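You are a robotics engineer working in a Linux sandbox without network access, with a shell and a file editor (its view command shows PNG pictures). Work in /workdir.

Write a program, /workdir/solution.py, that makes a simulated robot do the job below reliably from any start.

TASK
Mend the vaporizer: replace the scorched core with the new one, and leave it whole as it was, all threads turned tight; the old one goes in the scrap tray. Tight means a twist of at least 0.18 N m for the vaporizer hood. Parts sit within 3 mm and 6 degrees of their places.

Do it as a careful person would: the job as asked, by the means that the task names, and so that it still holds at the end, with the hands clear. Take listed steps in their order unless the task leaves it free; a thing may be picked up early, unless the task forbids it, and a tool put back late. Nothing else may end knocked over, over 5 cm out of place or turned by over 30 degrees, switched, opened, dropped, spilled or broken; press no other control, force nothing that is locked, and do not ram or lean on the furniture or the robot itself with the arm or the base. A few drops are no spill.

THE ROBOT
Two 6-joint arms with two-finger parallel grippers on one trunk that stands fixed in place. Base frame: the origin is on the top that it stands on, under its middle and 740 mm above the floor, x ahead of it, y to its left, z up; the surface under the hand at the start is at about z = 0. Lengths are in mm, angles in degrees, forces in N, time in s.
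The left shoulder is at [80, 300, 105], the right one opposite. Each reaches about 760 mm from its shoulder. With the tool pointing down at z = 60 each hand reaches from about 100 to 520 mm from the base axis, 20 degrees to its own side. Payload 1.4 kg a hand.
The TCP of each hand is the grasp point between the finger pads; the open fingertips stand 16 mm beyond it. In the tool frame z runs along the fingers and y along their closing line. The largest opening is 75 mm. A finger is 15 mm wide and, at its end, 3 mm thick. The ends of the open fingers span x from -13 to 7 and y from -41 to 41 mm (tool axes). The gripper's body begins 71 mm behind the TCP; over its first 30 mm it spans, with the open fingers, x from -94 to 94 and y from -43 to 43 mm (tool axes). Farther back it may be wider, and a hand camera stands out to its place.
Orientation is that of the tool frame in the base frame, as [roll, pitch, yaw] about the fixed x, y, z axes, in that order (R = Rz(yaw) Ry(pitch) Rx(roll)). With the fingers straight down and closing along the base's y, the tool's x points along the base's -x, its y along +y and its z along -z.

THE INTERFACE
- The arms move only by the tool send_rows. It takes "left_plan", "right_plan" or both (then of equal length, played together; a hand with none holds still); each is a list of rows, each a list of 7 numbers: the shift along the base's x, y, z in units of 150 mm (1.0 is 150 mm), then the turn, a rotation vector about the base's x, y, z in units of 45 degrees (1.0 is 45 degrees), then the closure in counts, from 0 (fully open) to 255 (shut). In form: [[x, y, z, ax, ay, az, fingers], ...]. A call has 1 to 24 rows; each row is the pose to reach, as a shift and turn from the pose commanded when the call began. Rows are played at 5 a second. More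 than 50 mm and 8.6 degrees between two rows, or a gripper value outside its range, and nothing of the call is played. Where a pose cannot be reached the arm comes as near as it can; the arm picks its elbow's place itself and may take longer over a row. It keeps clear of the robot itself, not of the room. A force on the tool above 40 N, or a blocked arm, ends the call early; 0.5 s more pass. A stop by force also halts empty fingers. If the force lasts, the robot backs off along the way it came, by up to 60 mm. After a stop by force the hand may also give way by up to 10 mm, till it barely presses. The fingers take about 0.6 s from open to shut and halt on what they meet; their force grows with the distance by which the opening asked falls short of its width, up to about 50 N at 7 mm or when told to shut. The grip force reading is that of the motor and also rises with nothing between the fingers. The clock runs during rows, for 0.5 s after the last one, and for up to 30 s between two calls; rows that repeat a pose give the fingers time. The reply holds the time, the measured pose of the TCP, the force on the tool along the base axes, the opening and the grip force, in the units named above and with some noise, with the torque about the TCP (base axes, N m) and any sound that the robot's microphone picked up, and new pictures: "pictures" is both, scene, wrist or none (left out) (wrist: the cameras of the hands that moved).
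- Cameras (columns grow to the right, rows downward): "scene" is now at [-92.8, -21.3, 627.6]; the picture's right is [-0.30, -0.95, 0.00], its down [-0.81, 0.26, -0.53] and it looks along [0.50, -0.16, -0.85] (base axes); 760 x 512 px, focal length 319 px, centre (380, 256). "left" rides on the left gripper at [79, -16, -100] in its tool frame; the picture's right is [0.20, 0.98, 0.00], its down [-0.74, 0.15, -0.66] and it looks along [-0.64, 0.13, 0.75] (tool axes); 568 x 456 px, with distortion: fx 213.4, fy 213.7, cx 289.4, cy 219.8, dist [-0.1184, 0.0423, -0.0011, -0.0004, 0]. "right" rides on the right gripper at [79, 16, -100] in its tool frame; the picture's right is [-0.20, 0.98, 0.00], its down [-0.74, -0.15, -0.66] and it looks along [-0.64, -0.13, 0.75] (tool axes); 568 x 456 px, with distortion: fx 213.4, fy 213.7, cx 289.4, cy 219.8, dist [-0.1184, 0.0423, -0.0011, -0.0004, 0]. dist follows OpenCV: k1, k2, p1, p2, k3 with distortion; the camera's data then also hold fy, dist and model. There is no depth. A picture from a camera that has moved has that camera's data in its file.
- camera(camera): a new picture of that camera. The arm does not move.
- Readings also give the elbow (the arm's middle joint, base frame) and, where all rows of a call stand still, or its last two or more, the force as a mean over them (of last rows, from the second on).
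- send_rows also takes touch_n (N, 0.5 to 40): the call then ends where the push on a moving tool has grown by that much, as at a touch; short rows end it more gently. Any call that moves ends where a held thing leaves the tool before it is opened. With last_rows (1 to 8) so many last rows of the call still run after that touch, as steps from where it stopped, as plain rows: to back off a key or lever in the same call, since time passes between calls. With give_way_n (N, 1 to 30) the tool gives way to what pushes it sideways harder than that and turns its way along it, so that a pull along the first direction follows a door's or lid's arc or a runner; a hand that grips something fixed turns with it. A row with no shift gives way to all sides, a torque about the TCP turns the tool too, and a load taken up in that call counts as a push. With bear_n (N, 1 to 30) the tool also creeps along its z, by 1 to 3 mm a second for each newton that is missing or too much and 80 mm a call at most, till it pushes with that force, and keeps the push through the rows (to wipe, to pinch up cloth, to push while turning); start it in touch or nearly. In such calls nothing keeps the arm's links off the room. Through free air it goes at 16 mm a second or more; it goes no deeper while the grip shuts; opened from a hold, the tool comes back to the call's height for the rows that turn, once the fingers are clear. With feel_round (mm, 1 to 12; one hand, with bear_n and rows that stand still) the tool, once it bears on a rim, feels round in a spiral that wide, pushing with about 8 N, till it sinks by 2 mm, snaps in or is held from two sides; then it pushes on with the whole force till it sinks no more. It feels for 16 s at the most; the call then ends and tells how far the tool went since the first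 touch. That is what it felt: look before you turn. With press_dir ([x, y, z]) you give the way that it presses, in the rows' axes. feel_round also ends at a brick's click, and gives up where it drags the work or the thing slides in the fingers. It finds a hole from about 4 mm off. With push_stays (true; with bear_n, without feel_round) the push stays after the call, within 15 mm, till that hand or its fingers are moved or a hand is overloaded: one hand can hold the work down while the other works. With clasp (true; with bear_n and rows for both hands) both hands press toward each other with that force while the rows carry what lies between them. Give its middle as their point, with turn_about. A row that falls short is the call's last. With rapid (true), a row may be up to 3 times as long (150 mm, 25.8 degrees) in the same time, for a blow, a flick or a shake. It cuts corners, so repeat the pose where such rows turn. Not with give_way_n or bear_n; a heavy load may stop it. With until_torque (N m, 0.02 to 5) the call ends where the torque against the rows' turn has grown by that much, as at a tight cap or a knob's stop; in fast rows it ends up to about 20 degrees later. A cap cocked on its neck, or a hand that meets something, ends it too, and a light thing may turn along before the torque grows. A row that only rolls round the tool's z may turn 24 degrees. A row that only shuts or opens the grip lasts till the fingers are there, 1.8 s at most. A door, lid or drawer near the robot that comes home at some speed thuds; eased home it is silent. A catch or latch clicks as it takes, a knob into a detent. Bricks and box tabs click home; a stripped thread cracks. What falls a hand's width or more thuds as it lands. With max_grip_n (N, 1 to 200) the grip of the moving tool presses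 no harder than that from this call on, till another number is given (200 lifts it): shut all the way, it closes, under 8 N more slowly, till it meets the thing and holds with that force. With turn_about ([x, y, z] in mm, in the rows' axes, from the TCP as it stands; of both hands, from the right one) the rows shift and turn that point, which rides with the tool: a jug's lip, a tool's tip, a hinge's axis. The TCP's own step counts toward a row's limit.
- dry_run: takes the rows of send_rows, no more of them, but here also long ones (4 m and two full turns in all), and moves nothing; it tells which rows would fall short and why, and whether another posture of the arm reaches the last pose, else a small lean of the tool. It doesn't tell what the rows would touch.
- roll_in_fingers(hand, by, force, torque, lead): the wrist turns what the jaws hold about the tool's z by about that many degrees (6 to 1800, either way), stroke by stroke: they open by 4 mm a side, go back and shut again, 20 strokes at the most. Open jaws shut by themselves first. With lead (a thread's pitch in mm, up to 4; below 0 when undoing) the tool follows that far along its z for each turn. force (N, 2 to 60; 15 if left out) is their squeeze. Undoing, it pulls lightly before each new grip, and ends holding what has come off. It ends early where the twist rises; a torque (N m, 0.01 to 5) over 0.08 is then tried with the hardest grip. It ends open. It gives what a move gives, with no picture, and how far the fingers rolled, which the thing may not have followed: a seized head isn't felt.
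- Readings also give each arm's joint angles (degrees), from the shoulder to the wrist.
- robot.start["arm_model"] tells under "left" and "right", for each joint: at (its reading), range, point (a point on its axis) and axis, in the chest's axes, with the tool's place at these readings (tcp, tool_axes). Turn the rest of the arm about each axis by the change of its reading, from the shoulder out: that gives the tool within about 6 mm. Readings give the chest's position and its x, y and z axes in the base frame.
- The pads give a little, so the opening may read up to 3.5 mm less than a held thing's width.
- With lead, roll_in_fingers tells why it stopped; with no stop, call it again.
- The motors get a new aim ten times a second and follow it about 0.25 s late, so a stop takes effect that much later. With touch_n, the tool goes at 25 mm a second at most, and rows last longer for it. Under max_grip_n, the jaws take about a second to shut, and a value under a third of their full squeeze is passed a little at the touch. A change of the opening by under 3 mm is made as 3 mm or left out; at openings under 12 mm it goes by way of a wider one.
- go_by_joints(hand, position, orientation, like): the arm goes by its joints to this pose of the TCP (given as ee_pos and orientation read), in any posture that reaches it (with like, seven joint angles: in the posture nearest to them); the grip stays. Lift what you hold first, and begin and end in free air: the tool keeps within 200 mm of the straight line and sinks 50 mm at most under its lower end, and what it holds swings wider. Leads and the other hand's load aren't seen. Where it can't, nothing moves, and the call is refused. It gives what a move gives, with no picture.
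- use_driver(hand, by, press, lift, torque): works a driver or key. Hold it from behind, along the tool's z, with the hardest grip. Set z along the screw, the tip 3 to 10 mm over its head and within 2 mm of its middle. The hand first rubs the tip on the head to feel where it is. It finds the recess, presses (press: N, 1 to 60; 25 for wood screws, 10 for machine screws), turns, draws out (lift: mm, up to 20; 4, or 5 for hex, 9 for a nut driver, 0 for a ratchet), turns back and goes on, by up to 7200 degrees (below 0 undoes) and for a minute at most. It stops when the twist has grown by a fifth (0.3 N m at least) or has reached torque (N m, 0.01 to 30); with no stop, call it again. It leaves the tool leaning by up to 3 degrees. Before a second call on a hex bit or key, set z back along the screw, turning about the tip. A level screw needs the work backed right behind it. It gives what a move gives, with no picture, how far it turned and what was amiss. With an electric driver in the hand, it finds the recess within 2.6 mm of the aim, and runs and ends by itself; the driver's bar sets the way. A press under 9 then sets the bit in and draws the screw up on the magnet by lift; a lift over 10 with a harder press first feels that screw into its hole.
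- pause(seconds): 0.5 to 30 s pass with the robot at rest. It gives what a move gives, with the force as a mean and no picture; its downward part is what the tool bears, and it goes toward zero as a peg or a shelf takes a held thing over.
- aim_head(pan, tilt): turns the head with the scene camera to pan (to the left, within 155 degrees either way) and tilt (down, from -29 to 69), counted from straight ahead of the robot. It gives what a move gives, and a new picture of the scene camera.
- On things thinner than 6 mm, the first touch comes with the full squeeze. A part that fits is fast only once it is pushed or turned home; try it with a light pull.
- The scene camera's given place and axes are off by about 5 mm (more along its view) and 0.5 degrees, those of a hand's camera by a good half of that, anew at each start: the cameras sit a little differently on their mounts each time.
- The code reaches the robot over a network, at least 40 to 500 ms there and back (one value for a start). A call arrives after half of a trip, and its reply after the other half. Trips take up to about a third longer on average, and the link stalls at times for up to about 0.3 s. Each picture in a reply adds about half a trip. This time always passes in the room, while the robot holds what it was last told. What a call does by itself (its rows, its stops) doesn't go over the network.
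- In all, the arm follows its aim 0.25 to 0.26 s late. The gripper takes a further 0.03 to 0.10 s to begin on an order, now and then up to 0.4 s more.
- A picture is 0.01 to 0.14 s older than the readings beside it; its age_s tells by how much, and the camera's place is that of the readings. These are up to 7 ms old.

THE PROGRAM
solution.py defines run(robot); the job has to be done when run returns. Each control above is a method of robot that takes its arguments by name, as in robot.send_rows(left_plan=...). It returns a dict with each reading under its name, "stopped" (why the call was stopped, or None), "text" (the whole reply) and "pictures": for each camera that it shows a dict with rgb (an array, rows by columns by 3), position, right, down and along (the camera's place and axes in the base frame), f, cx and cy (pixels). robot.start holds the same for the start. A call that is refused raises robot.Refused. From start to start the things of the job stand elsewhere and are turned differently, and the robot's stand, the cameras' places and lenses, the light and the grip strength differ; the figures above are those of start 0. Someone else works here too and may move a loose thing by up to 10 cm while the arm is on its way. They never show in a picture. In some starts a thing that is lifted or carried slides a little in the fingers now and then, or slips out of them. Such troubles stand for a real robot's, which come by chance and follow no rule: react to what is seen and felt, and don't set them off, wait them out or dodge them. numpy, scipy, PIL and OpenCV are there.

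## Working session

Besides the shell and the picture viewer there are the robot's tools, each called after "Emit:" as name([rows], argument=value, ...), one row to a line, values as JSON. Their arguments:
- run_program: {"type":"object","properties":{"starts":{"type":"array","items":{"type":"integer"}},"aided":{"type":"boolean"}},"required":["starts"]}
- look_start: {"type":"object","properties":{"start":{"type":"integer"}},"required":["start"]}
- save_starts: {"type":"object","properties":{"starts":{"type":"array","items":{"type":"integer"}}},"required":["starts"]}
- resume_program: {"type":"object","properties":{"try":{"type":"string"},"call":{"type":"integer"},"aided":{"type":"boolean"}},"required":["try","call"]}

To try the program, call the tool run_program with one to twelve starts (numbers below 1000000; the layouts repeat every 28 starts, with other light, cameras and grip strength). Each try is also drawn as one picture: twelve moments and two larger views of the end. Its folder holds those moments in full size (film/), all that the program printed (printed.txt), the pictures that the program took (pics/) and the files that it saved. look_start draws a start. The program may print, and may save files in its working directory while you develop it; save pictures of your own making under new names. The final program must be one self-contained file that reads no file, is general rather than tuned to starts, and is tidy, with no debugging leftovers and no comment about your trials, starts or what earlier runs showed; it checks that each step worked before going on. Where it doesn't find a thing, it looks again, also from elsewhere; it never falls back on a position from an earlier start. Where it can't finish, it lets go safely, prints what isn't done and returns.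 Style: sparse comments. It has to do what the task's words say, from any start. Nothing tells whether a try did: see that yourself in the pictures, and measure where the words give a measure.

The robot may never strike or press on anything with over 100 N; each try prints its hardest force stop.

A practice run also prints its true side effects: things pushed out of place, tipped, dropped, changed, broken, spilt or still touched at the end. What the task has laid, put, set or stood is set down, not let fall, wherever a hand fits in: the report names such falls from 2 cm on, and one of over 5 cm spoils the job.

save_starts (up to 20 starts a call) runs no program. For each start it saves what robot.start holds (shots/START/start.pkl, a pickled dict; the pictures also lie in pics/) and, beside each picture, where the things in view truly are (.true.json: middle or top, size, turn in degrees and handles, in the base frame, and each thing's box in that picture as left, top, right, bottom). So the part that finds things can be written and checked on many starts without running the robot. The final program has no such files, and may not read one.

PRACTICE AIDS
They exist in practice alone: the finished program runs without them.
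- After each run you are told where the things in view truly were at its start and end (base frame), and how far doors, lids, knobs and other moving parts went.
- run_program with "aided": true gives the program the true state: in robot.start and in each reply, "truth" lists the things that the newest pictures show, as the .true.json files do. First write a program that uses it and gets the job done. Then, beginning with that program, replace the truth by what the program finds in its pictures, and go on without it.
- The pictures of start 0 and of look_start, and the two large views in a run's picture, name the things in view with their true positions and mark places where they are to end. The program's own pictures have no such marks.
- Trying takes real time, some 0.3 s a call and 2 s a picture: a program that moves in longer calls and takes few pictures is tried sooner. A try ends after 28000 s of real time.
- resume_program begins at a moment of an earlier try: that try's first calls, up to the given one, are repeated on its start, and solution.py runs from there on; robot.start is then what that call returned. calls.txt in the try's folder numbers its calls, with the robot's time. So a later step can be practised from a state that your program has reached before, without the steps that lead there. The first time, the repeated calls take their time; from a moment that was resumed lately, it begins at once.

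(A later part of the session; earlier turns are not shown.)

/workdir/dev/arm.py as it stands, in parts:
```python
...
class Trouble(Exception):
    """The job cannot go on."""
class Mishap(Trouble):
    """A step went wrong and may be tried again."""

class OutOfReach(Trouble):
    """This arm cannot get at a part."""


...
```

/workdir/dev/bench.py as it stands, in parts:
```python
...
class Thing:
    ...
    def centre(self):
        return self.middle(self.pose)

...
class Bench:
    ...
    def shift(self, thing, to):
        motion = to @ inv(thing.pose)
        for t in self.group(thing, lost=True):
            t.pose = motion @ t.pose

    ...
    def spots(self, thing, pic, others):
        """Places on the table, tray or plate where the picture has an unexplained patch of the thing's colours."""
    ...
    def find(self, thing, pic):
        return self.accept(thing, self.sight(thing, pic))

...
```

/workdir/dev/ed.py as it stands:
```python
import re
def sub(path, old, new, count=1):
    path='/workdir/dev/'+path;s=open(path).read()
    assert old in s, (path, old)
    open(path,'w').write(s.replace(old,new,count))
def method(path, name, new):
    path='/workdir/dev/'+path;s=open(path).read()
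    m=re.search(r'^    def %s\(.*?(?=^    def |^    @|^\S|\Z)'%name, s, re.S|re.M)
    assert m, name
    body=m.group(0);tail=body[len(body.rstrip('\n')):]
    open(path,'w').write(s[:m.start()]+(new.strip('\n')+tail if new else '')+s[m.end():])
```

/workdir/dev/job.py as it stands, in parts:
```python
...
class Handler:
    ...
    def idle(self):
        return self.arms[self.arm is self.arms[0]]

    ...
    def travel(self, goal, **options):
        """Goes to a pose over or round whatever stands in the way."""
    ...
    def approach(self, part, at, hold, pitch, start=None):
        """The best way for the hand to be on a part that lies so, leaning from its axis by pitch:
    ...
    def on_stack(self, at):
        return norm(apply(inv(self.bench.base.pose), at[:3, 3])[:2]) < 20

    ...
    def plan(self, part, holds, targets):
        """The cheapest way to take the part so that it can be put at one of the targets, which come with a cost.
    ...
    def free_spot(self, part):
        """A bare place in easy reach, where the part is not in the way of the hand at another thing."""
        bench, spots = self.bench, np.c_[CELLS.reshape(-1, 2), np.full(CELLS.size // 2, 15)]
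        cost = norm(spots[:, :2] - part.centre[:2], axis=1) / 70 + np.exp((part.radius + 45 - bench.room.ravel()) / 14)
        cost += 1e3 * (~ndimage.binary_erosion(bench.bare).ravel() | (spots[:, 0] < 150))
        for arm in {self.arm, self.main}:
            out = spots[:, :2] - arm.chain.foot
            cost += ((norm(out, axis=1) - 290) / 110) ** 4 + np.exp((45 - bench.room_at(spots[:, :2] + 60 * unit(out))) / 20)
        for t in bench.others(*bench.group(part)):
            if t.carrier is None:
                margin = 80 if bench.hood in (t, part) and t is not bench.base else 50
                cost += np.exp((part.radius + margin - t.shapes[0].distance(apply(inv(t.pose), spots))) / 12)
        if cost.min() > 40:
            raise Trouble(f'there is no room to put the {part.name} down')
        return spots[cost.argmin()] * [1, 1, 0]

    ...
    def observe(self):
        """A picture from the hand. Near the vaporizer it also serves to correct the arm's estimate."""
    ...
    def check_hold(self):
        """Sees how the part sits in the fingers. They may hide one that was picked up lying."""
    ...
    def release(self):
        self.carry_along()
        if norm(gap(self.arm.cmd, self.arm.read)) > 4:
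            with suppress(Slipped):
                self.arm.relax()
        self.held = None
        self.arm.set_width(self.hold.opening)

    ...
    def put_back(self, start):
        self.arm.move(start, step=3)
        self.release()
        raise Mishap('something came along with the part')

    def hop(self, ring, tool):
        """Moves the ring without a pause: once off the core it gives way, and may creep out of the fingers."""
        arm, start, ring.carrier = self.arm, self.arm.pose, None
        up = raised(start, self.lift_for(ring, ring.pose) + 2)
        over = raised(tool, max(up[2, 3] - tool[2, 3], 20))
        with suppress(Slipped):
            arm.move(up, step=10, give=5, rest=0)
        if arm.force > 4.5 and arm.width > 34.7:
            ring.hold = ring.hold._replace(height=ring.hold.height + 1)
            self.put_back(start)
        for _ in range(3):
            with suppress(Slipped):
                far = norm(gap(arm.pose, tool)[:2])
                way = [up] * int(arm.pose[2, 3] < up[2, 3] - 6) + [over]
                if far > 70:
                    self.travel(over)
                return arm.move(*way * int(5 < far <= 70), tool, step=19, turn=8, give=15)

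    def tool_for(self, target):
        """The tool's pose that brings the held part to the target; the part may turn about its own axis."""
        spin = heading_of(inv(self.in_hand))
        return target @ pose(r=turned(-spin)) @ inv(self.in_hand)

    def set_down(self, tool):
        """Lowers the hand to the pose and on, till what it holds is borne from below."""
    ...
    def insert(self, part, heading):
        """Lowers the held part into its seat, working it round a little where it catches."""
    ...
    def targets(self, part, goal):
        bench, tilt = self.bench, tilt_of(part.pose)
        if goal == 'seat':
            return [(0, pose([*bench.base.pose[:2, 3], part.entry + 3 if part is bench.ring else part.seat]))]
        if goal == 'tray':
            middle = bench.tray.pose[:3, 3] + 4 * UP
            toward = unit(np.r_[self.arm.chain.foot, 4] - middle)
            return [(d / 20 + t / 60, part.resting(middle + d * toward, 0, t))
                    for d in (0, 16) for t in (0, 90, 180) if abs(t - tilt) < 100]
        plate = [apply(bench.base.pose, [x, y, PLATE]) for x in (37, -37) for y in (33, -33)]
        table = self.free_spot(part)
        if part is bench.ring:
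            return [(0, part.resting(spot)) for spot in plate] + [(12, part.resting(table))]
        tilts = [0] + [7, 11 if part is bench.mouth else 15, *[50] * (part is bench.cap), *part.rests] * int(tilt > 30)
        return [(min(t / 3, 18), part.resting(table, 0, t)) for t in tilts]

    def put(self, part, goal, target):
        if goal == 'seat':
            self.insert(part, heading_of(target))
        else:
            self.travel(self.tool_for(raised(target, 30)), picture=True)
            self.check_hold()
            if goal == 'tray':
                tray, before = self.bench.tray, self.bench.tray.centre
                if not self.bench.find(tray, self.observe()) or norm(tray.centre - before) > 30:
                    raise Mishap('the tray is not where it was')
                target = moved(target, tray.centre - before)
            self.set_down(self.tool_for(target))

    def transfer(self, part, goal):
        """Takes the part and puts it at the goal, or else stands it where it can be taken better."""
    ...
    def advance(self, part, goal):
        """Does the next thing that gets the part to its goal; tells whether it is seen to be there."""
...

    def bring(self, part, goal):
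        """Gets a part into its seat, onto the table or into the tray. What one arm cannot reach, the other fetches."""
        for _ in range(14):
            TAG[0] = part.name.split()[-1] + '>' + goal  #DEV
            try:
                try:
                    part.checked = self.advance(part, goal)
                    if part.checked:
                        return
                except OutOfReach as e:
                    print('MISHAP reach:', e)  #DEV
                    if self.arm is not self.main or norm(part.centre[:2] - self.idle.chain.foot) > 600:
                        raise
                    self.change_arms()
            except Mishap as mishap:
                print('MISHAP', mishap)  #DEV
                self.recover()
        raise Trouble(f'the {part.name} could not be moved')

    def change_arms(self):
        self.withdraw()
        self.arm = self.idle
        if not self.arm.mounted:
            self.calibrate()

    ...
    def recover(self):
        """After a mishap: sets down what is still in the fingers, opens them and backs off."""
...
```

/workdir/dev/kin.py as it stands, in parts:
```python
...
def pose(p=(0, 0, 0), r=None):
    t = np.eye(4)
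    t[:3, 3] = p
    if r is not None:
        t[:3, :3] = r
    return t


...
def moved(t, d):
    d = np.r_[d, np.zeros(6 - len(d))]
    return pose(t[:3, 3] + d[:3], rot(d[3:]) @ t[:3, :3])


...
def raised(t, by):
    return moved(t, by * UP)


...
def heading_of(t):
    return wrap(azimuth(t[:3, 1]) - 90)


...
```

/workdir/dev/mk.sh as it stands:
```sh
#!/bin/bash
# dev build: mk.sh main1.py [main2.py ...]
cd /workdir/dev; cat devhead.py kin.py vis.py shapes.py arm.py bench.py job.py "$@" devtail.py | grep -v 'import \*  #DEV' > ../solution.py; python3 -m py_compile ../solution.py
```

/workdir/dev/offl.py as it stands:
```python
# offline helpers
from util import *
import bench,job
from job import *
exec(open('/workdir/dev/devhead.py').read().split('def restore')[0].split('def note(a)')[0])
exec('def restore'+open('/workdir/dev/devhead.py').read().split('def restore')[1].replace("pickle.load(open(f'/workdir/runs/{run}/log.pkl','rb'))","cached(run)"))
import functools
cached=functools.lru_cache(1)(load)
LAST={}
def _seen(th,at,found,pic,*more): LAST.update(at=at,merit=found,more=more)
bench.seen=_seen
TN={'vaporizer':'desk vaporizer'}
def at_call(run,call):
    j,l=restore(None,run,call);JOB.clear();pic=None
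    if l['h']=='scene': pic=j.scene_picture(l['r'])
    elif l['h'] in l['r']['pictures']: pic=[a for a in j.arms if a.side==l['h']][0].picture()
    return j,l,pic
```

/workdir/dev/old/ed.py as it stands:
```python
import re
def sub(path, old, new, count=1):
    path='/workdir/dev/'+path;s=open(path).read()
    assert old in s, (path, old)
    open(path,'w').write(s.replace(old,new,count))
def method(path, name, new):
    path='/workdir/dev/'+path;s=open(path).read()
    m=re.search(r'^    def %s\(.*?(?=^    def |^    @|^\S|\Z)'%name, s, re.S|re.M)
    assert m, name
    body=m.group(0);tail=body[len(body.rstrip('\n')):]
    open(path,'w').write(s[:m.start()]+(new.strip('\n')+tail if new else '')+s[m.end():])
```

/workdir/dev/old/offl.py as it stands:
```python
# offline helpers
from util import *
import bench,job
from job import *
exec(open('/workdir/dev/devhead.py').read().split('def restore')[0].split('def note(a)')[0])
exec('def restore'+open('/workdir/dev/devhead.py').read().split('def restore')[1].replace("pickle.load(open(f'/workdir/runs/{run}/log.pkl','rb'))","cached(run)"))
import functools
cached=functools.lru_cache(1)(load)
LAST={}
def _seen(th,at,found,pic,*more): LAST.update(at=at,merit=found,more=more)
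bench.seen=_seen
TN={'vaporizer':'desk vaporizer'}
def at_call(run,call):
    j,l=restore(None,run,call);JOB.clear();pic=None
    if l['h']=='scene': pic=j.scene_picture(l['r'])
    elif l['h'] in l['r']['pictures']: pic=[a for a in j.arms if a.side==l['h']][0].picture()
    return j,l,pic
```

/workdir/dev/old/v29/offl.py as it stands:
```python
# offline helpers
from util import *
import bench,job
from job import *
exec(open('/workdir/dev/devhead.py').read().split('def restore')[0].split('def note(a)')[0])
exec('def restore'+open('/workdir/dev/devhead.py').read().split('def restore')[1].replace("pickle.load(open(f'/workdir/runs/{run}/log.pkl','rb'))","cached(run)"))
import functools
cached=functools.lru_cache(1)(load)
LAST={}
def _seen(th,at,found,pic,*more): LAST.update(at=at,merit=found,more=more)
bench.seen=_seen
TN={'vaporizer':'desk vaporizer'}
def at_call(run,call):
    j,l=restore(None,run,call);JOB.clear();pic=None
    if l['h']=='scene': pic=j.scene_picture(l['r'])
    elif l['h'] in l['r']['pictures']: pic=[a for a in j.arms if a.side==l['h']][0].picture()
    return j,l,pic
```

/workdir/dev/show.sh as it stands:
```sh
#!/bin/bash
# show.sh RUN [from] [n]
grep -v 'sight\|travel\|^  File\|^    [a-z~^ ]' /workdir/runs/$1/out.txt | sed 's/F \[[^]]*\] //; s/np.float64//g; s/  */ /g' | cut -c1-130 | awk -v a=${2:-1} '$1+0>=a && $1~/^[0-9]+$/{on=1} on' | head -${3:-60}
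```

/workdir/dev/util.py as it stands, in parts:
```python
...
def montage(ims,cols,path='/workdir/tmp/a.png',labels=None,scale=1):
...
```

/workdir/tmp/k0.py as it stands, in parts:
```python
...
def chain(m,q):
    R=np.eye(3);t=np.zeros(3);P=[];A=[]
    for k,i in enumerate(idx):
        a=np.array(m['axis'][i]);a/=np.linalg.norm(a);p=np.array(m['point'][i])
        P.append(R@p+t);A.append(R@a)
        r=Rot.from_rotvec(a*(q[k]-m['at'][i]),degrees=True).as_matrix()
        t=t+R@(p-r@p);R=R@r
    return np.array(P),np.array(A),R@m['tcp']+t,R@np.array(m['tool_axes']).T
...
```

```bash
cd /workdir/dev; python3 - <<'E'
from ed import *
sub('job.py',"""        cost += 1e3 * (~ndimage.binary_erosion(bench.bare).ravel() | (spots[:, 0] < 150))
""","""        cost += 1e3 * (~ndimage.binary_erosion(bench.bare).ravel() | (spots[:, 0] < 150))
        cost += (300 - spots[:, 0]).clip(0) / 40  # away from the robot's feet and the table's edge
""")
sub('job.py',"((norm(out, axis=1) - 290) / 110) ** 4","((norm(out, axis=1) - 305) / 105) ** 4")
sub('job.py',"[(min(t / 3, 18), part","[(min(t / 3, 18) + 8 * (t > 100), part")
sub('job.py',"""        else:
            self.travel(self.tool_for(raised(target, 30)), picture=True)
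            self.check_hold()
            if goal == 'tray':
                tray, before = self.bench.tray, self.bench.tray.centre
                if not self.bench.find(tray, self.observe()) or norm(tray.centre - before) > 30:
                    raise Mishap('the tray is not where it was')
                target = moved(target, tray.centre - before)
            self.set_down(self.tool_for(target))
""","""        for _ in range(3):
            self.travel(self.tool_for(raised(target, 30)), picture=True)
            self.check_hold()
            tray, before = self.bench.tray, self.bench.tray.centre
            if goal == 'tray' and not self.bench.find(tray, self.observe()):
                break
            target = moved(target, tray.centre - before)
            if norm(tray.centre - before) < 20:
                return self.set_down(self.tool_for(target))
        raise Mishap('the tray is not where it was')
""")
sub('job.py',"            self.insert(part, heading_of(target))","            return self.insert(part, heading_of(target))")
method('job.py','bring','''    def bring(self, part, goal):
        """Gets a part into its seat, onto the table or into the tray. What one arm cannot get at, the other fetches."""
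        misses = changes = 0
        for _ in range(20):
            TAG[0] = part.name.split()[-1] + '>' + goal  #DEV
            try:
                if misses >= 3 and not self.on_stack(part.pose):
                    misses, changes = 0, changes + 1
                    if changes > 3:
                        break
                    if norm(part.centre[:2] - self.idle.chain.foot) < 600:
                        self.change_arms()
                part.checked = self.advance(part, goal)
                if part.checked:
                    return
            except Mishap as mishap:
                print('MISHAP', mishap)  #DEV
                misses += 3 if isinstance(mishap, OutOfReach) else not self.held
                self.recover()
        raise Trouble(f'the {part.name} could not be moved')
''')
sub('arm.py',"class OutOfReach(Trouble):","class OutOfReach(Mishap):")
E
cat > ../tmp/fs.py <<'E'
from offl import *
class Stop(Exception): pass
def stop(*a,**k): raise Stop
import io,contextlib
done=set()
for d in sorted(glob.glob('/workdir/runs/03[0134]_*'))[::-1]:
    run=d.split('/')[-1];k=int(run.split('start')[1])%28
    if k in done: continue
    s,L=cached(run);c=[i for i,l in enumerate(L,1) if l['tag']=='hood>aside']
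    if not c: continue
    done.add(k)
    with contextlib.redirect_stdout(io.StringIO()):
        j,l,pic=at_call(run,c[2]);b=j.bench;h=j.free_spot(b.hood);pr,w=j.plan(b.hood,[b.hood.hold],j.targets(b.hood,'aside'));b.shift(b.hood,pose(h));b.hood.carrier=None;ch=j.free_spot(b.chamber)
    print(k,j.arm.side[0],'base',b.base.centre[:2].round(),'hood',h[:2],round(norm(h[:2]-b.base.centre[:2])),'price',round(pr,1),w and w[1],'chamber',ch[:2],round(norm(ch[:2]-b.base.centre[:2])))
E
cd ..; ./py tmp/fs.py | sort -n
```

```text
0 r base [ 277. -106.] hood [252.  46.] 154 price 1.0 20 chamber [ 292. -258.] 153
1 r base [ 301. -142.] hood [284.  22.] 164 price 1.0 20 chamber [ 300. -306.] 164
2 l base [404. 183.] hood [340. 358.] 186 price 7.3 20 chamber [324.  38.] 166
3 r base [ 288. -143.] hood [ 428. -226.] 162 price 1.1 20 chamber [300.  14.] 158
4 r base [ 182. -178.] hood [ 356. -194.] 174 price 1.5 20 chamber [ 364. -346.] 248
5 r base [ 237. -109.] hood [300.  46.] 167 price 1.4 20 chamber [ 308. -234.] 144
6 r base [ 238. -175.] hood [ 348. -298.] 165 price 1.0 20 chamber [300. -10.] 177
7 r base [ 309. -180.] hood [ 316. -346.] 166 price 1.3 20 chamber [268. -34.] 152
8 r base [ 282. -132.] hood [ 300. -314.] 183 price 1.1 20 chamber [300.  14.] 147
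9 r base [ 309. -173.] hood [300.  -2.] 172 price 1.0 20 chamber [ 300. -346.] 173
10 l base [212. 199.] hood [372. 190.] 160 price 1.5 20 chamber [300.  46.] 177
11 r base [ 300. -169.] hood [ 428. -282.] 171 price 1.1 20 chamber [300.   6.] 175
12 r base [284. -95.] hood [300.  54.] 150 price 1.1 20 chamber [ 276. -258.] 163
13 r base [ 316. -139.] hood [276.  30.] 174 price 1.0 20 chamber [ 412. -250.] 147
14 r base [ 249. -144.] hood [300.   6.] 159 price 1.3 20 chamber [ 356. -258.] 157
15 r base [334. -98.] hood [268.  46.] 158 price 1.1 20 chamber [ 452. -202.] 158
16 l base [203. 194.] hood [348.  70.] 191 price 1.3 20 chamber [300. 334.] 170
17 r base [ 342. -133.] hood [ 428. -298.] 186 price 1.0 20 chamber [300.  30.] 169
18 l base [356. 260.] hood [300. 422.] 172 price 1.0 20 chamber [300.  78.] 190
19 r base [ 294. -170.] hood [300.   6.] 176 price 1.1 20 chamber [ 420. -250.] 149
20 r base [ 340. -124.] hood [276.  22.] 160 price 1.0 20 chamber [ 316. -306.] 183
21 l base [243. 274.] hood [348. 142.] 169 price 1.1 20 chamber [300. 462.] 196
22 r base [ 287. -185.] hood [252.  -2.] 187 price 1.0 20 chamber [ 436. -242.] 160
23 r base [192. -99.] hood [ 324. -202.] 167 price 1.0 20 chamber [ 300. -346.] 270
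24 r base [ 262. -129.] hood [ 332. -290.] 175 price 1.1 20 chamber [276.  30.] 160
25 r base [ 254. -145.] hood [ 420. -194.] 173 price 1.3 20 chamber [300.   6.] 158
26 r base [ 225. -135.] hood [316. -10.] 155 price 1.4 20 chamber [ 412. -322.] 264
27 l base [313. 322.] hood [300. 494.] 173 price 1.0 20 chamber [436. 198.] 174
```

```bash
cd /workdir/dev; python3 - <<'E'
from ed import *
sub('job.py',"""        self.release()
        part.doubt = 3.
""","""        self.release()
        self.hold, part.doubt = None, 3.
""")
E
./mk.sh
```

```text
(no output)
```

Emit:
run_program(starts=[179,180,181,182,183,184,185,186,187,195,226,245])

```text
start 179: the program ran to its end; ended at 525 s after 188 calls; force stops 0; side effects: none; picture: runs/035_start179/film.png
truly, at the start (base frame, mm): desk vaporizer middle [293.0, -172.0, 38.0], turned -41.0 degrees; new core middle [274.0, -307.0, 20.0], turned -104.0 degrees; mouthpiece middle [293.0, -172.0, 173.0], turned -41.0 degrees; vaporizer hood middle [293.0, -172.0, 110.0], turned -41.0 degrees; scrap tray inside top [344.0, -490.0, 4.0], turned 53.0 degrees; scrap tray middle [344.0, -490.0, 11.0], turned 53.0 degrees; leaflet middle [590.0, 15.0, 133.0], turned -94.0 degrees; tissue box middle [670.0, -530.0, 63.0], turned -71.0 degrees
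truly, at the end (base frame, mm): desk vaporizer middle [292.0, -172.0, 38.0], turned -42.0 degrees; mouthpiece middle [292.0, -171.0, 173.0], turned -10.0 degrees; vaporizer hood middle [292.0, -172.0, 110.0], turned -16.0 degrees; scorched core middle [346.0, -489.0, 24.0], turned -103.0 degrees; scrap tray inside top [344.0, -490.0, 4.0], turned 53.0 degrees; scrap tray middle [344.0, -490.0, 11.0], turned 53.0 degrees; leaflet middle [590.0, 15.0, 133.0], turned -94.0 degrees
cpu 56 DONE |

start 180: the program ran to its end; ended at 541 s after 196 calls; force stops 0; side effects: none; picture: runs/035_start180/film.png
truly, at the start (base frame, mm): desk vaporizer middle [283.0, -93.0, 38.0], turned -109.0 degrees; new core middle [184.0, -340.0, 20.0], turned -18.0 degrees; mouthpiece middle [283.0, -93.0, 173.0], turned -109.0 degrees; vaporizer hood middle [283.0, -93.0, 110.0], turned -109.0 degrees; scrap tray inside top [405.0, -281.0, 4.0], turned -85.0 degrees; scrap tray middle [405.0, -281.0, 11.0], turned -85.0 degrees; leaflet middle [537.0, 283.0, 133.0], turned -83.0 degrees; tissue box middle [670.0, -330.0, 63.0], turned -71.0 degrees; vape box middle [670.0, -540.0, 11.0], turned -56.0 degrees
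truly, at the end (base frame, mm): desk vaporizer middle [283.0, -93.0, 38.0], turned -109.0 degrees; mouthpiece middle [284.0, -92.0, 173.0], turned -81.0 degrees; vaporizer hood middle [283.0, -93.0, 110.0], turned -81.0 degrees; scorched core middle [406.0, -280.0, 24.0], turned -150.0 degrees; scrap tray inside top [405.0, -281.0, 4.0], turned -85.0 degrees; leaflet middle [537.0, 283.0, 133.0], turned -83.0 degrees; scrap tray middle [405.0, -281.0, 11.0], turned -85.0 degrees
cpu 55 DONE |

start 181: the program ran to its end; ended at 542 s after 196 calls; force stops 0; side effects: none; picture: runs/035_start181/film.png
truly, at the start (base frame, mm): desk vaporizer middle [317.0, -137.0, 38.0], turned -51.0 degrees; new core middle [268.0, -311.0, 20.0], turned -159.0 degrees; mouthpiece middle [317.0, -137.0, 173.0], turned -51.0 degrees; vaporizer hood middle [317.0, -137.0, 110.0], turned -51.0 degrees; scrap tray middle [487.0, -389.0, 11.0], turned -97.0 degrees; leaflet middle [519.0, 208.0, 133.0], turned -70.0 degrees; tissue box middle [670.0, -330.0, 63.0], turned -71.0 degrees; vape box middle [670.0, -540.0, 11.0], turned -56.0 degrees
truly, at the end (base frame, mm): desk vaporizer middle [317.0, -137.0, 38.0], turned -51.0 degrees; mouthpiece middle [317.0, -137.0, 173.0], turned -24.0 degrees; vaporizer hood middle [317.0, -137.0, 110.0], turned -25.0 degrees; scorched core middle [490.0, -389.0, 24.0], turned -94.0 degrees; scrap tray inside top [487.0, -389.0, 4.0], turned -97.0 degrees; leaflet middle [519.0, 208.0, 133.0], turned -70.0 degrees; scrap tray middle [487.0, -389.0, 11.0], turned -97.0 degrees
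cpu 54 DONE |

start 182: the program ran to its end; ended at 598 s after 200 calls; force stops 0; side effects: none; picture: runs/035_start182/film.png
truly, at the start (base frame, mm): desk vaporizer middle [246.0, -144.0, 38.0], turned -121.0 degrees; new core middle [453.0, -217.0, 20.0], turned -177.0 degrees; mouthpiece middle [246.0, -145.0, 173.0], turned -121.0 degrees; vaporizer hood middle [246.0, -144.0, 110.0], turned -121.0 degrees; scrap tray inside top [328.0, -433.0, 4.0], turned -153.0 degrees; scrap tray middle [328.0, -433.0, 11.0], turned -153.0 degrees; leaflet middle [554.0, 45.0, 133.0], turned -87.0 degrees; tissue box middle [670.0, -430.0, 63.0], turned -71.0 degrees
truly, at the end (base frame, mm): desk vaporizer middle [245.0, -144.0, 38.0], turned -122.0 degrees; mouthpiece middle [246.0, -144.0, 173.0], turned -90.0 degrees; vaporizer hood middle [245.0, -144.0, 110.0], turned -91.0 degrees; scorched core middle [328.0, -433.0, 24.0], turned 171.0 degrees; scrap tray inside top [328.0, -433.0, 4.0], turned -153.0 degrees; scrap tray middle [328.0, -433.0, 11.0], turned -153.0 degrees; leaflet middle [554.0, 45.0, 133.0], turned -87.0 degrees
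cpu 53 DONE |

start 183: the program ran to its end; ended at 562 s after 200 calls; force stops 0; side effects: none; picture: runs/035_start183/film.png
truly, at the start (base frame, mm): desk vaporizer middle [341.0, -91.0, 38.0], turned -69.0 degrees; new core middle [256.0, -299.0, 20.0], turned 89.0 degrees; mouthpiece middle [341.0, -91.0, 173.0], turned -69.0 degrees; vaporizer hood middle [341.0, -91.0, 110.0], turned -69.0 degrees; scrap tray inside top [426.0, -326.0, 4.0], turned -89.0 degrees; scrap tray middle [426.0, -326.0, 11.0], turned -89.0 degrees; leaflet middle [566.0, 297.0, 133.0], turned -91.0 degrees; tissue box middle [670.0, -330.0, 63.0], turned -71.0 degrees; vape box middle [670.0, -540.0, 11.0], turned -56.0 degrees
truly, at the end (base frame, mm): desk vaporizer middle [341.0, -91.0, 38.0], turned -69.0 degrees; mouthpiece middle [341.0, -91.0, 173.0], turned -46.0 degrees; vaporizer hood middle [341.0, -91.0, 110.0], turned -46.0 degrees; scorched core middle [427.0, -325.0, 24.0], turned -112.0 degrees; scrap tray inside top [426.0, -326.0, 4.0], turned -89.0 degrees; leaflet middle [566.0, 297.0, 133.0], turned -91.0 degrees; scrap tray middle [426.0, -326.0, 11.0], turned -89.0 degrees
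cpu 52 something came along with part | DONE |

start 184: the program ran to its end; ended at 509 s after 185 calls; force stops 0; side effects: none; picture: runs/035_start184/film.png
truly, at the start (base frame, mm): desk vaporizer middle [202.0, 192.0, 38.0], turned -75.0 degrees; new core middle [347.0, 213.0, 20.0], turned 20.0 degrees; mouthpiece middle [202.0, 192.0, 173.0], turned -75.0 degrees; vaporizer hood middle [202.0, 192.0, 110.0], turned -75.0 degrees; scrap tray inside top [211.0, -86.0, 4.0], turned -4.0 degrees; vape box middle [570.0, -240.0, 11.0], turned -56.0 degrees; leaflet middle [471.0, 573.0, 133.0], turned -78.0 degrees; scrap tray middle [211.0, -86.0, 11.0], turned -4.0 degrees; tissue box middle [570.0, -30.0, 63.0], turned -71.0 degrees; flower tin middle [570.0, -590.0, 23.0], turned -125.0 degrees
truly, at the end (base frame, mm): desk vaporizer middle [202.0, 192.0, 38.0], turned -75.0 degrees; mouthpiece middle [202.0, 192.0, 173.0], turned -54.0 degrees; vaporizer hood middle [202.0, 192.0, 110.0], turned -55.0 degrees; scorched core middle [211.0, -86.0, 24.0], turned -105.0 degrees; scrap tray inside top [211.0, -86.0, 4.0], turned -4.0 degrees; vape box middle [570.0, -240.0, 11.0], turned -56.0 degrees; scrap tray middle [211.0, -86.0, 11.0], turned -4.0 degrees; leaflet middle [471.0, 573.0, 133.0], turned -78.0 degrees; tissue box middle [570.0, -30.0, 63.0], turned -71.0 degrees; flower tin middle [570.0, -590.0, 23.0], turned -125.0 degrees
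cpu 48 DONE |

start 185: the program ran to its end; ended at 584 s after 209 calls; force stops 0; side effects: none; picture: runs/035_start185/film.png
truly, at the start (base frame, mm): desk vaporizer middle [349.0, -135.0, 38.0], turned -107.0 degrees; new core middle [439.0, -521.0, 20.0], turned 63.0 degrees; mouthpiece middle [349.0, -136.0, 173.0], turned -107.0 degrees; vaporizer hood middle [349.0, -135.0, 110.0], turned -107.0 degrees; scrap tray inside top [262.0, -385.0, 4.0], turned 27.0 degrees; scrap tray middle [262.0, -385.0, 11.0], turned 27.0 degrees; leaflet middle [590.0, -6.0, 133.0], turned -91.0 degrees; tissue box middle [670.0, -530.0, 63.0], turned -71.0 degrees
truly, at the end (base frame, mm): desk vaporizer middle [349.0, -136.0, 38.0], turned -107.0 degrees; mouthpiece middle [350.0, -136.0, 173.0], turned -65.0 degrees; vaporizer hood middle [349.0, -136.0, 110.0], turned -79.0 degrees; scorched core middle [262.0, -388.0, 24.0], turned -160.0 degrees; scrap tray inside top [262.0, -385.0, 4.0], turned 27.0 degrees; scrap tray middle [262.0, -385.0, 11.0], turned 27.0 degrees; leaflet middle [590.0, -6.0, 133.0], turned -91.0 degrees
cpu 60 DONE |

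start 186: the program ran to its end; ended at 540 s after 186 calls; force stops 0; side effects: none; picture: runs/035_start186/film.png
truly, at the start (base frame, mm): desk vaporizer middle [358.0, 262.0, 38.0], turned -60.0 degrees; new core middle [408.0, 120.0, 20.0], turned 125.0 degrees; mouthpiece middle [358.0, 262.0, 173.0], turned -60.0 degrees; vaporizer hood middle [358.0, 262.0, 110.0], turned -60.0 degrees; scrap tray inside top [441.0, -81.0, 4.0], turned -106.0 degrees; scrap tray middle [441.0, -81.0, 11.0], turned -106.0 degrees; vape box middle [670.0, -240.0, 11.0], turned -56.0 degrees; leaflet middle [587.0, 554.0, 133.0], turned -94.0 degrees; tissue box middle [670.0, -30.0, 63.0], turned -71.0 degrees; flower tin middle [670.0, -590.0, 23.0], turned -125.0 degrees
truly, at the end (base frame, mm): desk vaporizer middle [358.0, 263.0, 38.0], turned -60.0 degrees; mouthpiece middle [357.0, 263.0, 173.0], turned -33.0 degrees; vaporizer hood middle [358.0, 263.0, 110.0], turned -32.0 degrees; scorched core middle [442.0, -84.0, 24.0], turned -100.0 degrees; scrap tray inside top [441.0, -81.0, 4.0], turned -106.0 degrees; leaflet middle [587.0, 554.0, 133.0], turned -94.0 degrees; aroma pod middle [385.0, -785.0, 24.0], turned -90.0 degrees
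cpu 52 DONE |

start 187: the program ran to its end; ended at 580 s after 190 calls; force stops 0; side effects: none; picture: runs/035_start187/film.png
truly, at the start (base frame, mm): desk vaporizer middle [294.0, -165.0, 38.0], turned -123.0 degrees; new core middle [451.0, -136.0, 20.0], turned -81.0 degrees; mouthpiece middle [293.0, -165.0, 173.0], turned -123.0 degrees; vaporizer hood middle [294.0, -165.0, 110.0], turned -123.0 degrees; scrap tray inside top [372.0, -387.0, 4.0], turned 70.0 degrees; scrap tray middle [372.0, -387.0, 11.0], turned 70.0 degrees; leaflet middle [541.0, 148.0, 133.0], turned -81.0 degrees; tissue box middle [670.0, -430.0, 63.0], turned -71.0 degrees
truly, at the end (base frame, mm): desk vaporizer middle [292.0, -165.0, 38.0], turned -125.0 degrees; new core middle [292.0, -166.0, 85.0], turned -75.0 degrees; mouthpiece middle [293.0, -165.0, 173.0], turned -95.0 degrees; vaporizer hood middle [292.0, -165.0, 110.0], turned -97.0 degrees; scorched core middle [374.0, -387.0, 24.0], turned -169.0 degrees; scrap tray inside top [372.0, -387.0, 4.0], turned 70.0 degrees; leaflet middle [541.0, 148.0, 133.0], turned -81.0 degrees; scrap tray middle [372.0, -387.0, 11.0], turned 70.0 degrees
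cpu 57 DONE |

start 195: the program ran to its end; ended at 569 s after 182 calls; force stops 0; side effects: none; picture: runs/035_start195/film.png
truly, at the start (base frame, mm): desk vaporizer middle [316.0, 325.0, 38.0], turned -75.0 degrees; new core middle [349.0, 149.0, 20.0], turned 169.0 degrees; mouthpiece middle [317.0, 324.0, 173.0], turned -71.0 degrees; vaporizer hood middle [316.0, 325.0, 110.0], turned -75.0 degrees; scrap tray inside top [385.0, -134.0, 4.0], turned -66.0 degrees; scrap tray middle [385.0, -134.0, 11.0], turned -66.0 degrees; leaflet middle [553.0, 492.0, 133.0], turned -89.0 degrees; vape box middle [670.0, -240.0, 11.0], turned -56.0 degrees; tissue box middle [670.0, -30.0, 63.0], turned -71.0 degrees; flower tin middle [670.0, -590.0, 23.0], turned -125.0 degrees
truly, at the end (base frame, mm): desk vaporizer middle [316.0, 325.0, 38.0], turned -75.0 degrees; mouthpiece middle [316.0, 325.0, 173.0], turned -43.0 degrees; vaporizer hood middle [316.0, 325.0, 110.0], turned -44.0 degrees; scorched core middle [387.0, -135.0, 24.0], turned -133.0 degrees; scrap tray inside top [385.0, -134.0, 4.0], turned -66.0 degrees; leaflet middle [553.0, 492.0, 133.0], turned -89.0 degrees; scrap tray middle [385.0, -134.0, 11.0], turned -66.0 degrees; aroma pod middle [385.0, -785.0, 24.0], turned -90.0 degrees
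cpu 47 DONE |

start 226: the program ran to its end; ended at 294 s after 103 calls; force stops 0; side effects: none; picture: runs/035_start226/film.png
truly, at the start (base frame, mm): desk vaporizer middle [403.0, 181.0, 38.0], turned -105.0 degrees; new core middle [259.0, 128.0, 20.0], turned -161.0 degrees; mouthpiece middle [403.0, 181.0, 173.0], turned -105.0 degrees; vaporizer hood middle [403.0, 181.0, 110.0], turned -105.0 degrees; scrap tray inside top [348.0, -134.0, 4.0], turned -134.0 degrees; scrap tray middle [348.0, -134.0, 11.0], turned -134.0 degrees; leaflet middle [614.0, 415.0, 133.0], turned -86.0 degrees; vape box middle [670.0, -340.0, 11.0], turned -56.0 degrees; tissue box middle [670.0, -130.0, 63.0], turned -71.0 degrees
truly, at the end (base frame, mm): desk vaporizer middle [403.0, 181.0, 38.0], turned -105.0 degrees; new core middle [259.0, 128.0, 20.0], turned -161.0 degrees; mouthpiece middle [403.0, 181.0, 182.0], turned 144.0 degrees; vaporizer hood middle [403.0, 181.0, 119.0], turned 144.0 degrees; scrap tray inside top [348.0, -134.0, 4.0], turned -134.0 degrees; scrap tray middle [348.0, -134.0, 11.0], turned -134.0 degrees; vape box middle [670.0, -340.0, 11.0], turned -56.0 degrees; tissue box middle [670.0, -130.0, 63.0], turned -71.0 degrees; leaflet middle [614.0, 415.0, 133.0], turned -86.0 degrees
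cpu 24 Stopped: hood does not come off |

start 245: the program ran to its end; ended at 669 s after 225 calls; force stops 0; side effects: none; picture: runs/035_start245/film.png
truly, at the start (base frame, mm): desk vaporizer middle [247.0, 272.0, 38.0], turned -133.0 degrees; new core middle [177.0, 131.0, 20.0], turned -143.0 degrees; screen cap middle [248.0, 272.0, 133.0], turned -133.0 degrees; mouthpiece middle [432.0, 242.0, 11.0], turned -113.0 degrees; vaporizer hood middle [247.0, 272.0, 110.0], turned -132.0 degrees; scrap tray inside top [339.0, -127.0, 4.0], turned -56.0 degrees; scrap tray middle [339.0, -127.0, 11.0], turned -56.0 degrees; vape box middle [620.0, -240.0, 11.0], turned -56.0 degrees; leaflet middle [515.0, 480.0, 133.0], turned -106.0 degrees; tissue box middle [620.0, -30.0, 63.0], turned -71.0 degrees; flower tin middle [620.0, -590.0, 23.0], turned -125.0 degrees
truly, at the end (base frame, mm): desk vaporizer middle [246.0, 272.0, 38.0], turned -133.0 degrees; mouthpiece middle [246.0, 272.0, 173.0], turned 102.0 degrees; vaporizer hood middle [246.0, 272.0, 110.0], turned -107.0 degrees; scorched core middle [345.0, -125.0, 24.0], turned -177.0 degrees; scrap tray inside top [339.0, -127.0, 4.0], turned -56.0 degrees; leaflet middle [518.0, 487.0, 133.0], turned -106.0 degrees; aroma pod middle [335.0, -785.0, 24.0], turned -90.0 degrees; scrap tray middle [339.0, -127.0, 11.0], turned -56.0 degrees
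cpu 58 DONE |
```

```bash
cd /workdir; grep "plan\|sweep" runs/035_start226/out.txt | sed 's/np.float64//g'; dev/show.sh 035_start226 36 40 | grep -v resid; grep -h "TIGHT" runs/035_*/out.txt | cut -c1-40
```

```text
   plan vaporizer hood 31.3 (69, 62, (-19.0), (52.0), (0.0), array([372., 366.,   0.]))
   sweep [(-65.22300004293334), (64.77699995706666)]
36 hood>aside [395.9 177.9 143.4] lag [-2.1 1.2 0.3 -0.2] Mz -0.05 w 74.2 0.0
37 hood>aside [400.7 190.8 143. ] lag [-2.3 -0.4 -0.9 0. ] Mz 0.01 w 74.2 0.0
 fit vaporizer hood 0.74 [402. 183. 117.8] tilt 0.5 moved [-0.5 -0.5 -0.8]
38 hood>aside [401. 190.7 143.2] lag [-2.1 -0.4 -0.8 0. ] Mz -0.04 w 53.0 32.0
39 hood>aside [396.8 178.1 145.2] lag [-1.4 0.9 1.1 -0.2] Mz -0.05 w 53.0 31.6
40 hood>aside [396.7 177.9 145.2] lag [-1.5 0.7 1.1 -0.2] Mz -0.03 w 74.0 0.0
41 hood>aside [400. 190.2 144.5] lag [-3.1 -1.2 -0.6 0.2] Mz 0.02 w 74.0 0.1
 fit vaporizer hood 0.74 [402.1 183. 118.9] tilt 0.6 moved [-0.3 -0.5 -0.9]
42 hood>aside [401.2 191. 144.2] lag [-1.9 -0.4 -0.8 0.2] Mz 0.0 w 53.6 31.9
43 hood>aside [394.7 185.9 145.3] lag [ 0.6 -1.3 1.9 -0.4] Mz -0.1 w 53.6 31.5
44 hood>aside [391.1 187.2 147.5] lag [ -4.1 2.1 -14.8 -0.1] Mz -0.03 w 53.6 32.0
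 fit vaporizer hood 0.69 [398.8 184.5 121.7] tilt 4.0 moved [ 1.2 -0.1 0.1]
45 hood>aside [393.5 186.2 145. ] lag [-0.8 1. 3.5 0. ] Mz 0.02 w 53.6 31.9
46 hood>aside [393.3 185.7 144.8] lag [-0.8 1. 3.3 -0.2] Mz -0.03 w 73.6 0.0
47 hood>aside [401.7 191.5 144.9] lag [-1.6 -0. -0.5 0.1] Mz 0.0 w 73.6 0.1
 fit vaporizer hood 0.73 [402.3 182.9 119.2] tilt 0.4 moved [-0. -0.6 -0.8]
48 hood>aside [401.3 191.2 144.7] lag [-2. -0.1 -0.7 0.1] Mz 0.02 w 53.7 31.7
49 hood>aside [393.8 186.7 145. ] lag [-0.2 -0.6 1.5 -0.7] Mz -0.04 w 53.7 32.5
50 hood>aside [391.5 187.4 147.6] lag [ -2.7 1.6 -14.4 0.1] Mz 0.02 w 53.7 31.7
 fit vaporizer hood 0.72 [399.6 184.4 121.8] tilt 3.1 moved [ 1. -0.3 0.2]
51 hood>aside [391.6 187.2 145.3] lag [-1.7 0.2 0.5 0.1] Mz 0.07 w 53.7 32.0
52 hood>aside [392.8 186.8 146.7] lag [-0.5 -0.2 1.9 0.1] Mz 0.0 w 73.7 0.0
53 hood>aside [401.4 191.2 145.1] lag [-2.2 -0.7 -0.4 0. ] Mz 0.04 w 73.7 0.1
 fit vaporizer hood 0.69 [402.4 182.9 119.2] tilt 0.4 moved [-0.1 -0.6 -0.9]
54 hood>aside [401.4 191.2 145. ] lag [-2.3 -0.7 -0.4 0. ] Mz 0.06 w 53.7 31.5
55 hood>aside [394. 186.6 145.4] lag [-0.1 -0.6 1.9 -0.5] Mz -0.01 w 53.7 31.3
56 hood>aside [391.2 187.4 148.2] lag [ -3.1 2. -14.2 -0.2] Mz -0.01 w 53.7 31.5
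 fit vaporizer hood 0.72 [399.1 184.5 121.8] tilt 3.2 moved [ 0.9 -0.2 0.1]
57 hood>aside [392.2 187.6 145.7] lag [-1. 1.7 1. -0.1] Mz -0.02 w 53.7 31.1
58 hood>aside [393.8 186.6 147.1] lag [ 0.6 0.8 2.4 -0.2] Mz 0.0 w 73.7 0.1
59 hood>aside [401.3 191.9 143.9] lag [-1.9 -0. -1.6 0.2] Mz 0.0 w 73.7 0.0
 fit vaporizer hood 0.75 [402.1 182.9 119.2] tilt 0.5 moved [-0.3 -0.6 -0.8]
60 hood>aside [401.1 191.9 144.2] lag [-2. -0.2 -1.2 0.1] Mz 0.01 w 53.7 31.7
61 hood>aside [393.1 186.9 144.9] lag [-1. 0. 1.2 -0.5] Mz -0.03 w 53.7 32.3
62 hood>aside [390.3 187.8 147.2] lag [ -3.2 1.8 -14.7 0. ] Mz 0.0 w 53.7 31.7
 fit vaporizer hood 0.71 [399.1 184.6 121.5] tilt 3.6 moved [ 1. -0.4 -0.2]
63 hood>aside [391.7 187.1 144.7] lag [-1. 0.1 1.9 0.3] Mz 0.04 w 53.6 31.9
64 hood>aside [392.6 186.6 144.7] lag [-0.1 -0.2 1.9 0.2] Mz 0.02 w 73.6 0.1
65 hood>aside [401.4 191.9 144.7] lag [-2.1 -0.5 -0.3 -0.1] Mz 0.03 w 73.6 0.0
 fit vaporizer hood 0.75 [402.1 182.7 119.1] tilt 0.6 moved [-0.2 -0.7 -0.5]
>> TIGHT 63.35538298984588 0.6
>> TIGHT 62.6498471906827 0.63
>> TIGHT 62.7553198781607 0.51
>> TIGHT 62.85876131172968 0.51
>> TIGHT 62.4422205595623 0.7
>> TIGHT 62.80885517358797 0.53
>> TIGHT 63.34197237731682 0.56
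>> TIGHT 62.50511625387509 0.61
>> TIGHT 63.49068827268725 0.5
>> TIGHT 62.84904880369963 0.48
>> TIGHT 63.20355113659934 0.47
```

```bash
cd /workdir; grep "^4[2-5] " runs/035_start226/out.txt | cut -c1-130; for r in 033_start198 035_start186 035_start183 035_start184; do n=$(grep -n "hood>aside" runs/$r/out.txt | awk '{s=$0; sub(/[^[]*\[/,"",s); sub(/\].*/,"",s); split(s,a," "); if(a[3]>190&&NR>8){print $1; exit}}' | cut -d: -f1); sed -n "$((n-4)),$((n+2))p" runs/$r/out.txt | grep -v sight| cut -c1-130; done; cat > tmp/l2.py <<'E'
from offl import *
ims=[]
for run in ('035_start226','033_start198'):
    s,L=cached(run);c=[i for i,l in enumerate(L,1) if l['tag']=='hood>aside'][1]
    j,l,pic=at_call(run,c);b=j.bench;p=b.hood;t=j.targets(p,'aside')[0][1];print(t[:3,3])
    for pitch in (20,25,30,36,44,53,62):
        c1,st=j.approach(p,p.pose,p.hold,pitch);print(pitch,round(c1,1),st is not None and round(j.approach(p,t,p.hold,pitch,st)[0],1))
    im=np.dstack([b.bare*255,(b.room>0)*160,(128+b.room).clip(0,255)]).astype(np.uint8)[::-1,::-1];ims.append(cv2.resize(im,None,fx=3,fy=3,interpolation=0))
montage(ims,2)
E
./py tmp/l2.py
```

```text
42 hood>aside [401.2 191.  144.2] lag [-1.9 -0.4 -0.8  0.2] F [-1.0, -1.1, -0.4] Mz 0.0 w 53.6 31.9
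43 hood>aside [394.7 185.9 145.3] lag [ 0.6 -1.3  1.9 -0.4] F [1.3, 0.7, -1.0] Mz -0.1 w 53.6 31.5
44 hood>aside [391.1 187.2 147.5] lag [ -4.1   2.1 -14.8  -0.1] F [0.6, 0.2, -3.5] Mz -0.03 w 53.6 32.0
45 hood>aside [393.5 186.2 145. ] lag [-0.8  1.   3.5  0. ] F [-1.2, 0.8, 1.9] Mz 0.02 w 53.6 31.9
67 hood>aside [391.3 186.7 148.1] lag [ -2.    1.6 -12.8  -0.1] F [0.8, -0.8, -3.4] Mz -0.01 w 53.7 31.9
   fit vaporizer hood 0.66 [400.  183.6 123.2] tilt 1.0 moved [0.1 0.7 0.3] ERR [-1.   1.6  1.2] ttilt 0
DROP hood aside [-10.  -9.  82.]
68 hood>aside [393.3 186.4 225.2] lag [0. 0. 0. 0.] F [0.6, -0.1, 0.7] Mz -0.01 w 0.9 0.1 stopped in row 15 (left hand): the held 
MISHAP stopped in row 15 (left hand): the held thing left the tool; the commanded pose is now the measured one
69 hood>aside [393.3 186.5 225.1] lag [ 0.1  0.3 -0.1 -0. ] F [0.3, 0.3, -0.3] Mz 0.0 w 0.9 0.1
41 hood>aside [353.8 259.6 149.6] lag [ 0.5 -1.1  1.1 -0.4] F [0.9, 1.3, 1.3] Mz -0.02 w 53.7 31.5
42 hood>aside [352.9 259.4 157.9] lag [-1.9  0.5 -4.5 -0.1] F [-1.8, 0.8, -3.2] Mz 0.02 w 53.7 32.0
   fit vaporizer hood 0.74 [354.2 258.9 127.6] tilt 0.3 moved [-0.1  0.5  0.2]
43 hood>aside [350.2 259.5 226. ] lag [-3.2  1.  -3.7 -0.1] F [0.1, 0.2, -3.9] Mz -0.03 w 53.7 32.2
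   fit vaporizer hood 0.74 [351.2 259.3 195.8] tilt 1.1 moved [ 0.1 -0.  -0. ]
42 hood>aside [327.8 -99.  148.7] lag [ 1.   0.7  0.9 -0.6] F [-1.1, 0.2, -1.3] Mz -0.04 w 53.3 33.8
43 hood>aside [ 326.5 -100.4  155.6] lag [-2.7 -1.5 -5.3  0. ] F [-0.7, -1.6, -2.9] Mz 0.02 w 53.3 34.0
   fit vaporizer hood 0.73 [328.9 -98.5 126.1] tilt 0.9 moved [ 0.4 -0.6  0.1]
44 hood>aside [ 324.1 -102.3  223.8] lag [-2.9 -2.2 -4.4 -0. ] F [-2.4, -2.1, -4.6] Mz -0.02 w 53.3 34.2
   fit vaporizer hood 0.72 [ 326.7 -100.5  194.5] tilt 1.5 moved [0.1 0.  0. ]
41 hood>aside [198.1 196.1 148.7] lag [-1.3  0.1  1.2 -0.2] F [1.0, 0.7, 1.0] Mz -0.01 w 53.5 34.8
42 hood>aside [197.3 196.5 157.5] lag [-1.5  0.9 -4.5 -0.2] F [0.2, 1.2, -3.0] Mz -0.04 w 53.5 34.6
   fit vaporizer hood 0.7 [199.6 194.4 129.2] tilt 0.4 moved [0.5 1.  0.6]
43 hood>aside [196.1 197.3 224.3] lag [-1.3  1.7 -4.1  0. ] F [-0.5, 0.3, -3.5] Mz 0.0 w 53.5 35.1
   fit vaporizer hood 0.67 [198.2 195.5 195.8] tilt 1.3 moved [ 0.1 -0.  -0.1]
[372. 366.   0.]
20 1.0 33.5
25 1.0 32.9
30 1.0 29.7
36 1.0 32.2
44 1.0 29.1
53 1.0 29.8
62 1.0 26.8
[340. 358.   0.]
20 1.0 6.3
25 1.0 7.9
30 1.0 10.4
36 1.0 10.8
44 1.0 8.5
53 1.0 7.1
62 1.0 5.4
```

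View /workdir/tmp/a.png

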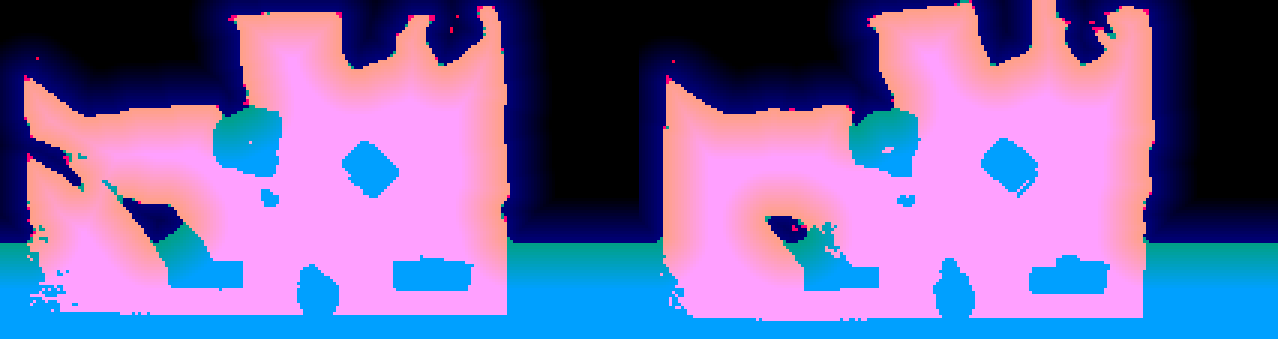

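```bash
cd /workdir; cat > tmp/pull.py <<'E'
import glob,re,numpy as np
ok=[]
for f in sorted(glob.glob('/workdir/runs/03[0-5]*/out.txt')+glob.glob('/workdir/runs/02[79]*/out.txt')):
    R=[(m[1],m[2],np.array(m[3].split(),float),np.array(m[4].split(),float),eval(m[5]),float(m[6]),float(m[7])) for m in (re.match(r'(\d+) (\S+) \[([^\]]*)\] lag \[([^\]]*)\] F (\[[^\]]*\]).* w (\S+) (\S+)',l) for l in open(f)) if m]
    n=0
    for i in range(3,len(R)):
        if R[i][1]=='hood>aside' and R[i-3][6]<3 and min(R[i-2][6],R[i-1][6],R[i][6])>10 and abs(R[i-1][2][2]-R[i-2][2][2])<4:
            dz=R[i][2][2]-R[i-1][2][2];n+=1
            if dz<5 and n<3: print(f[14:27],R[i][0],round(dz,1),R[i][3][2],R[i][4][2])
            elif dz>=5: ok.append((dz,R[i][3][2],R[i][4][2]))
print(len(ok),np.percentile(ok,[0,10,50,90,100],axis=0))
E
python3 tmp/pull.py; grep -h "plan vaporizer hood" runs/035_*/out.txt | awk '{print $4,$6}' | tr '\n' ' '
```

```text
027_start116/ 34 0.7 -13.1 -9.9
027_start116/ 40 0.7 -13.1 -10.9
030_start136/ 17 0.4 0.4 -0.4
030_start136/ 22 0.4 0.4 0.2
030_start161/ 38 0.8 -12.8 -11.3
030_start161/ 44 0.8 -12.8 -11.4
031_start144/ 34 0.7 -13.0 -12.0
031_start144/ 40 0.8 -12.9 -11.0
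032_start172/ 38 0.4 -13.2 -11.8
032_start172/ 44 0.7 -12.9 -12.3
032_start198/ 50 -1.6 -0.5 0.4
032_start198/ 55 2.7 -14.3 -3.2
033_start163/ 43 0.7 -11.3 -9.7
033_start163/ 49 0.6 -11.2 -7.7
033_start172/ 38 0.6 -13.1 -10.5
033_start172/ 44 0.7 -13.0 -12.4
033_start198/ 48 2.6 -14.4 -3.0
033_start198/ 55 2.4 -14.6 -2.9
034_start164/ 38 0.7 -11.8 -8.9
034_start164/ 44 0.8 -11.8 -7.5
034_start165/ 11 0.3 0.3 1.1
034_start168/ 38 0.7 -12.2 -8.6
034_start168/ 44 0.5 -12.4 -7.7
035_start226/ 44 2.2 -14.8 -3.5
035_start226/ 50 2.6 -14.4 -3.3
92 [[ 5.3  -6.9  -5.3 ]
 [ 6.7  -5.6  -4.  ]
 [ 8.   -4.6  -3.3 ]
 [ 9.28 -3.91 -2.7 ]
 [10.   -2.6  -1.9 ]]
1.0 20, 1.2 20, 1.1 20, 1.1 20, 1.1 20, 1.2 20, 1.3 20, 1.4 20, 1.1 20, 1.1 20, 1.5 20, 1.5 20, 1.0 20, 1.3 20, 1.0 20, 1.2 20, 1.1 20, 1.2 20, 1.1 20, 1.3 20, 31.3 62, 1.1 20, 1.1 20, 
```

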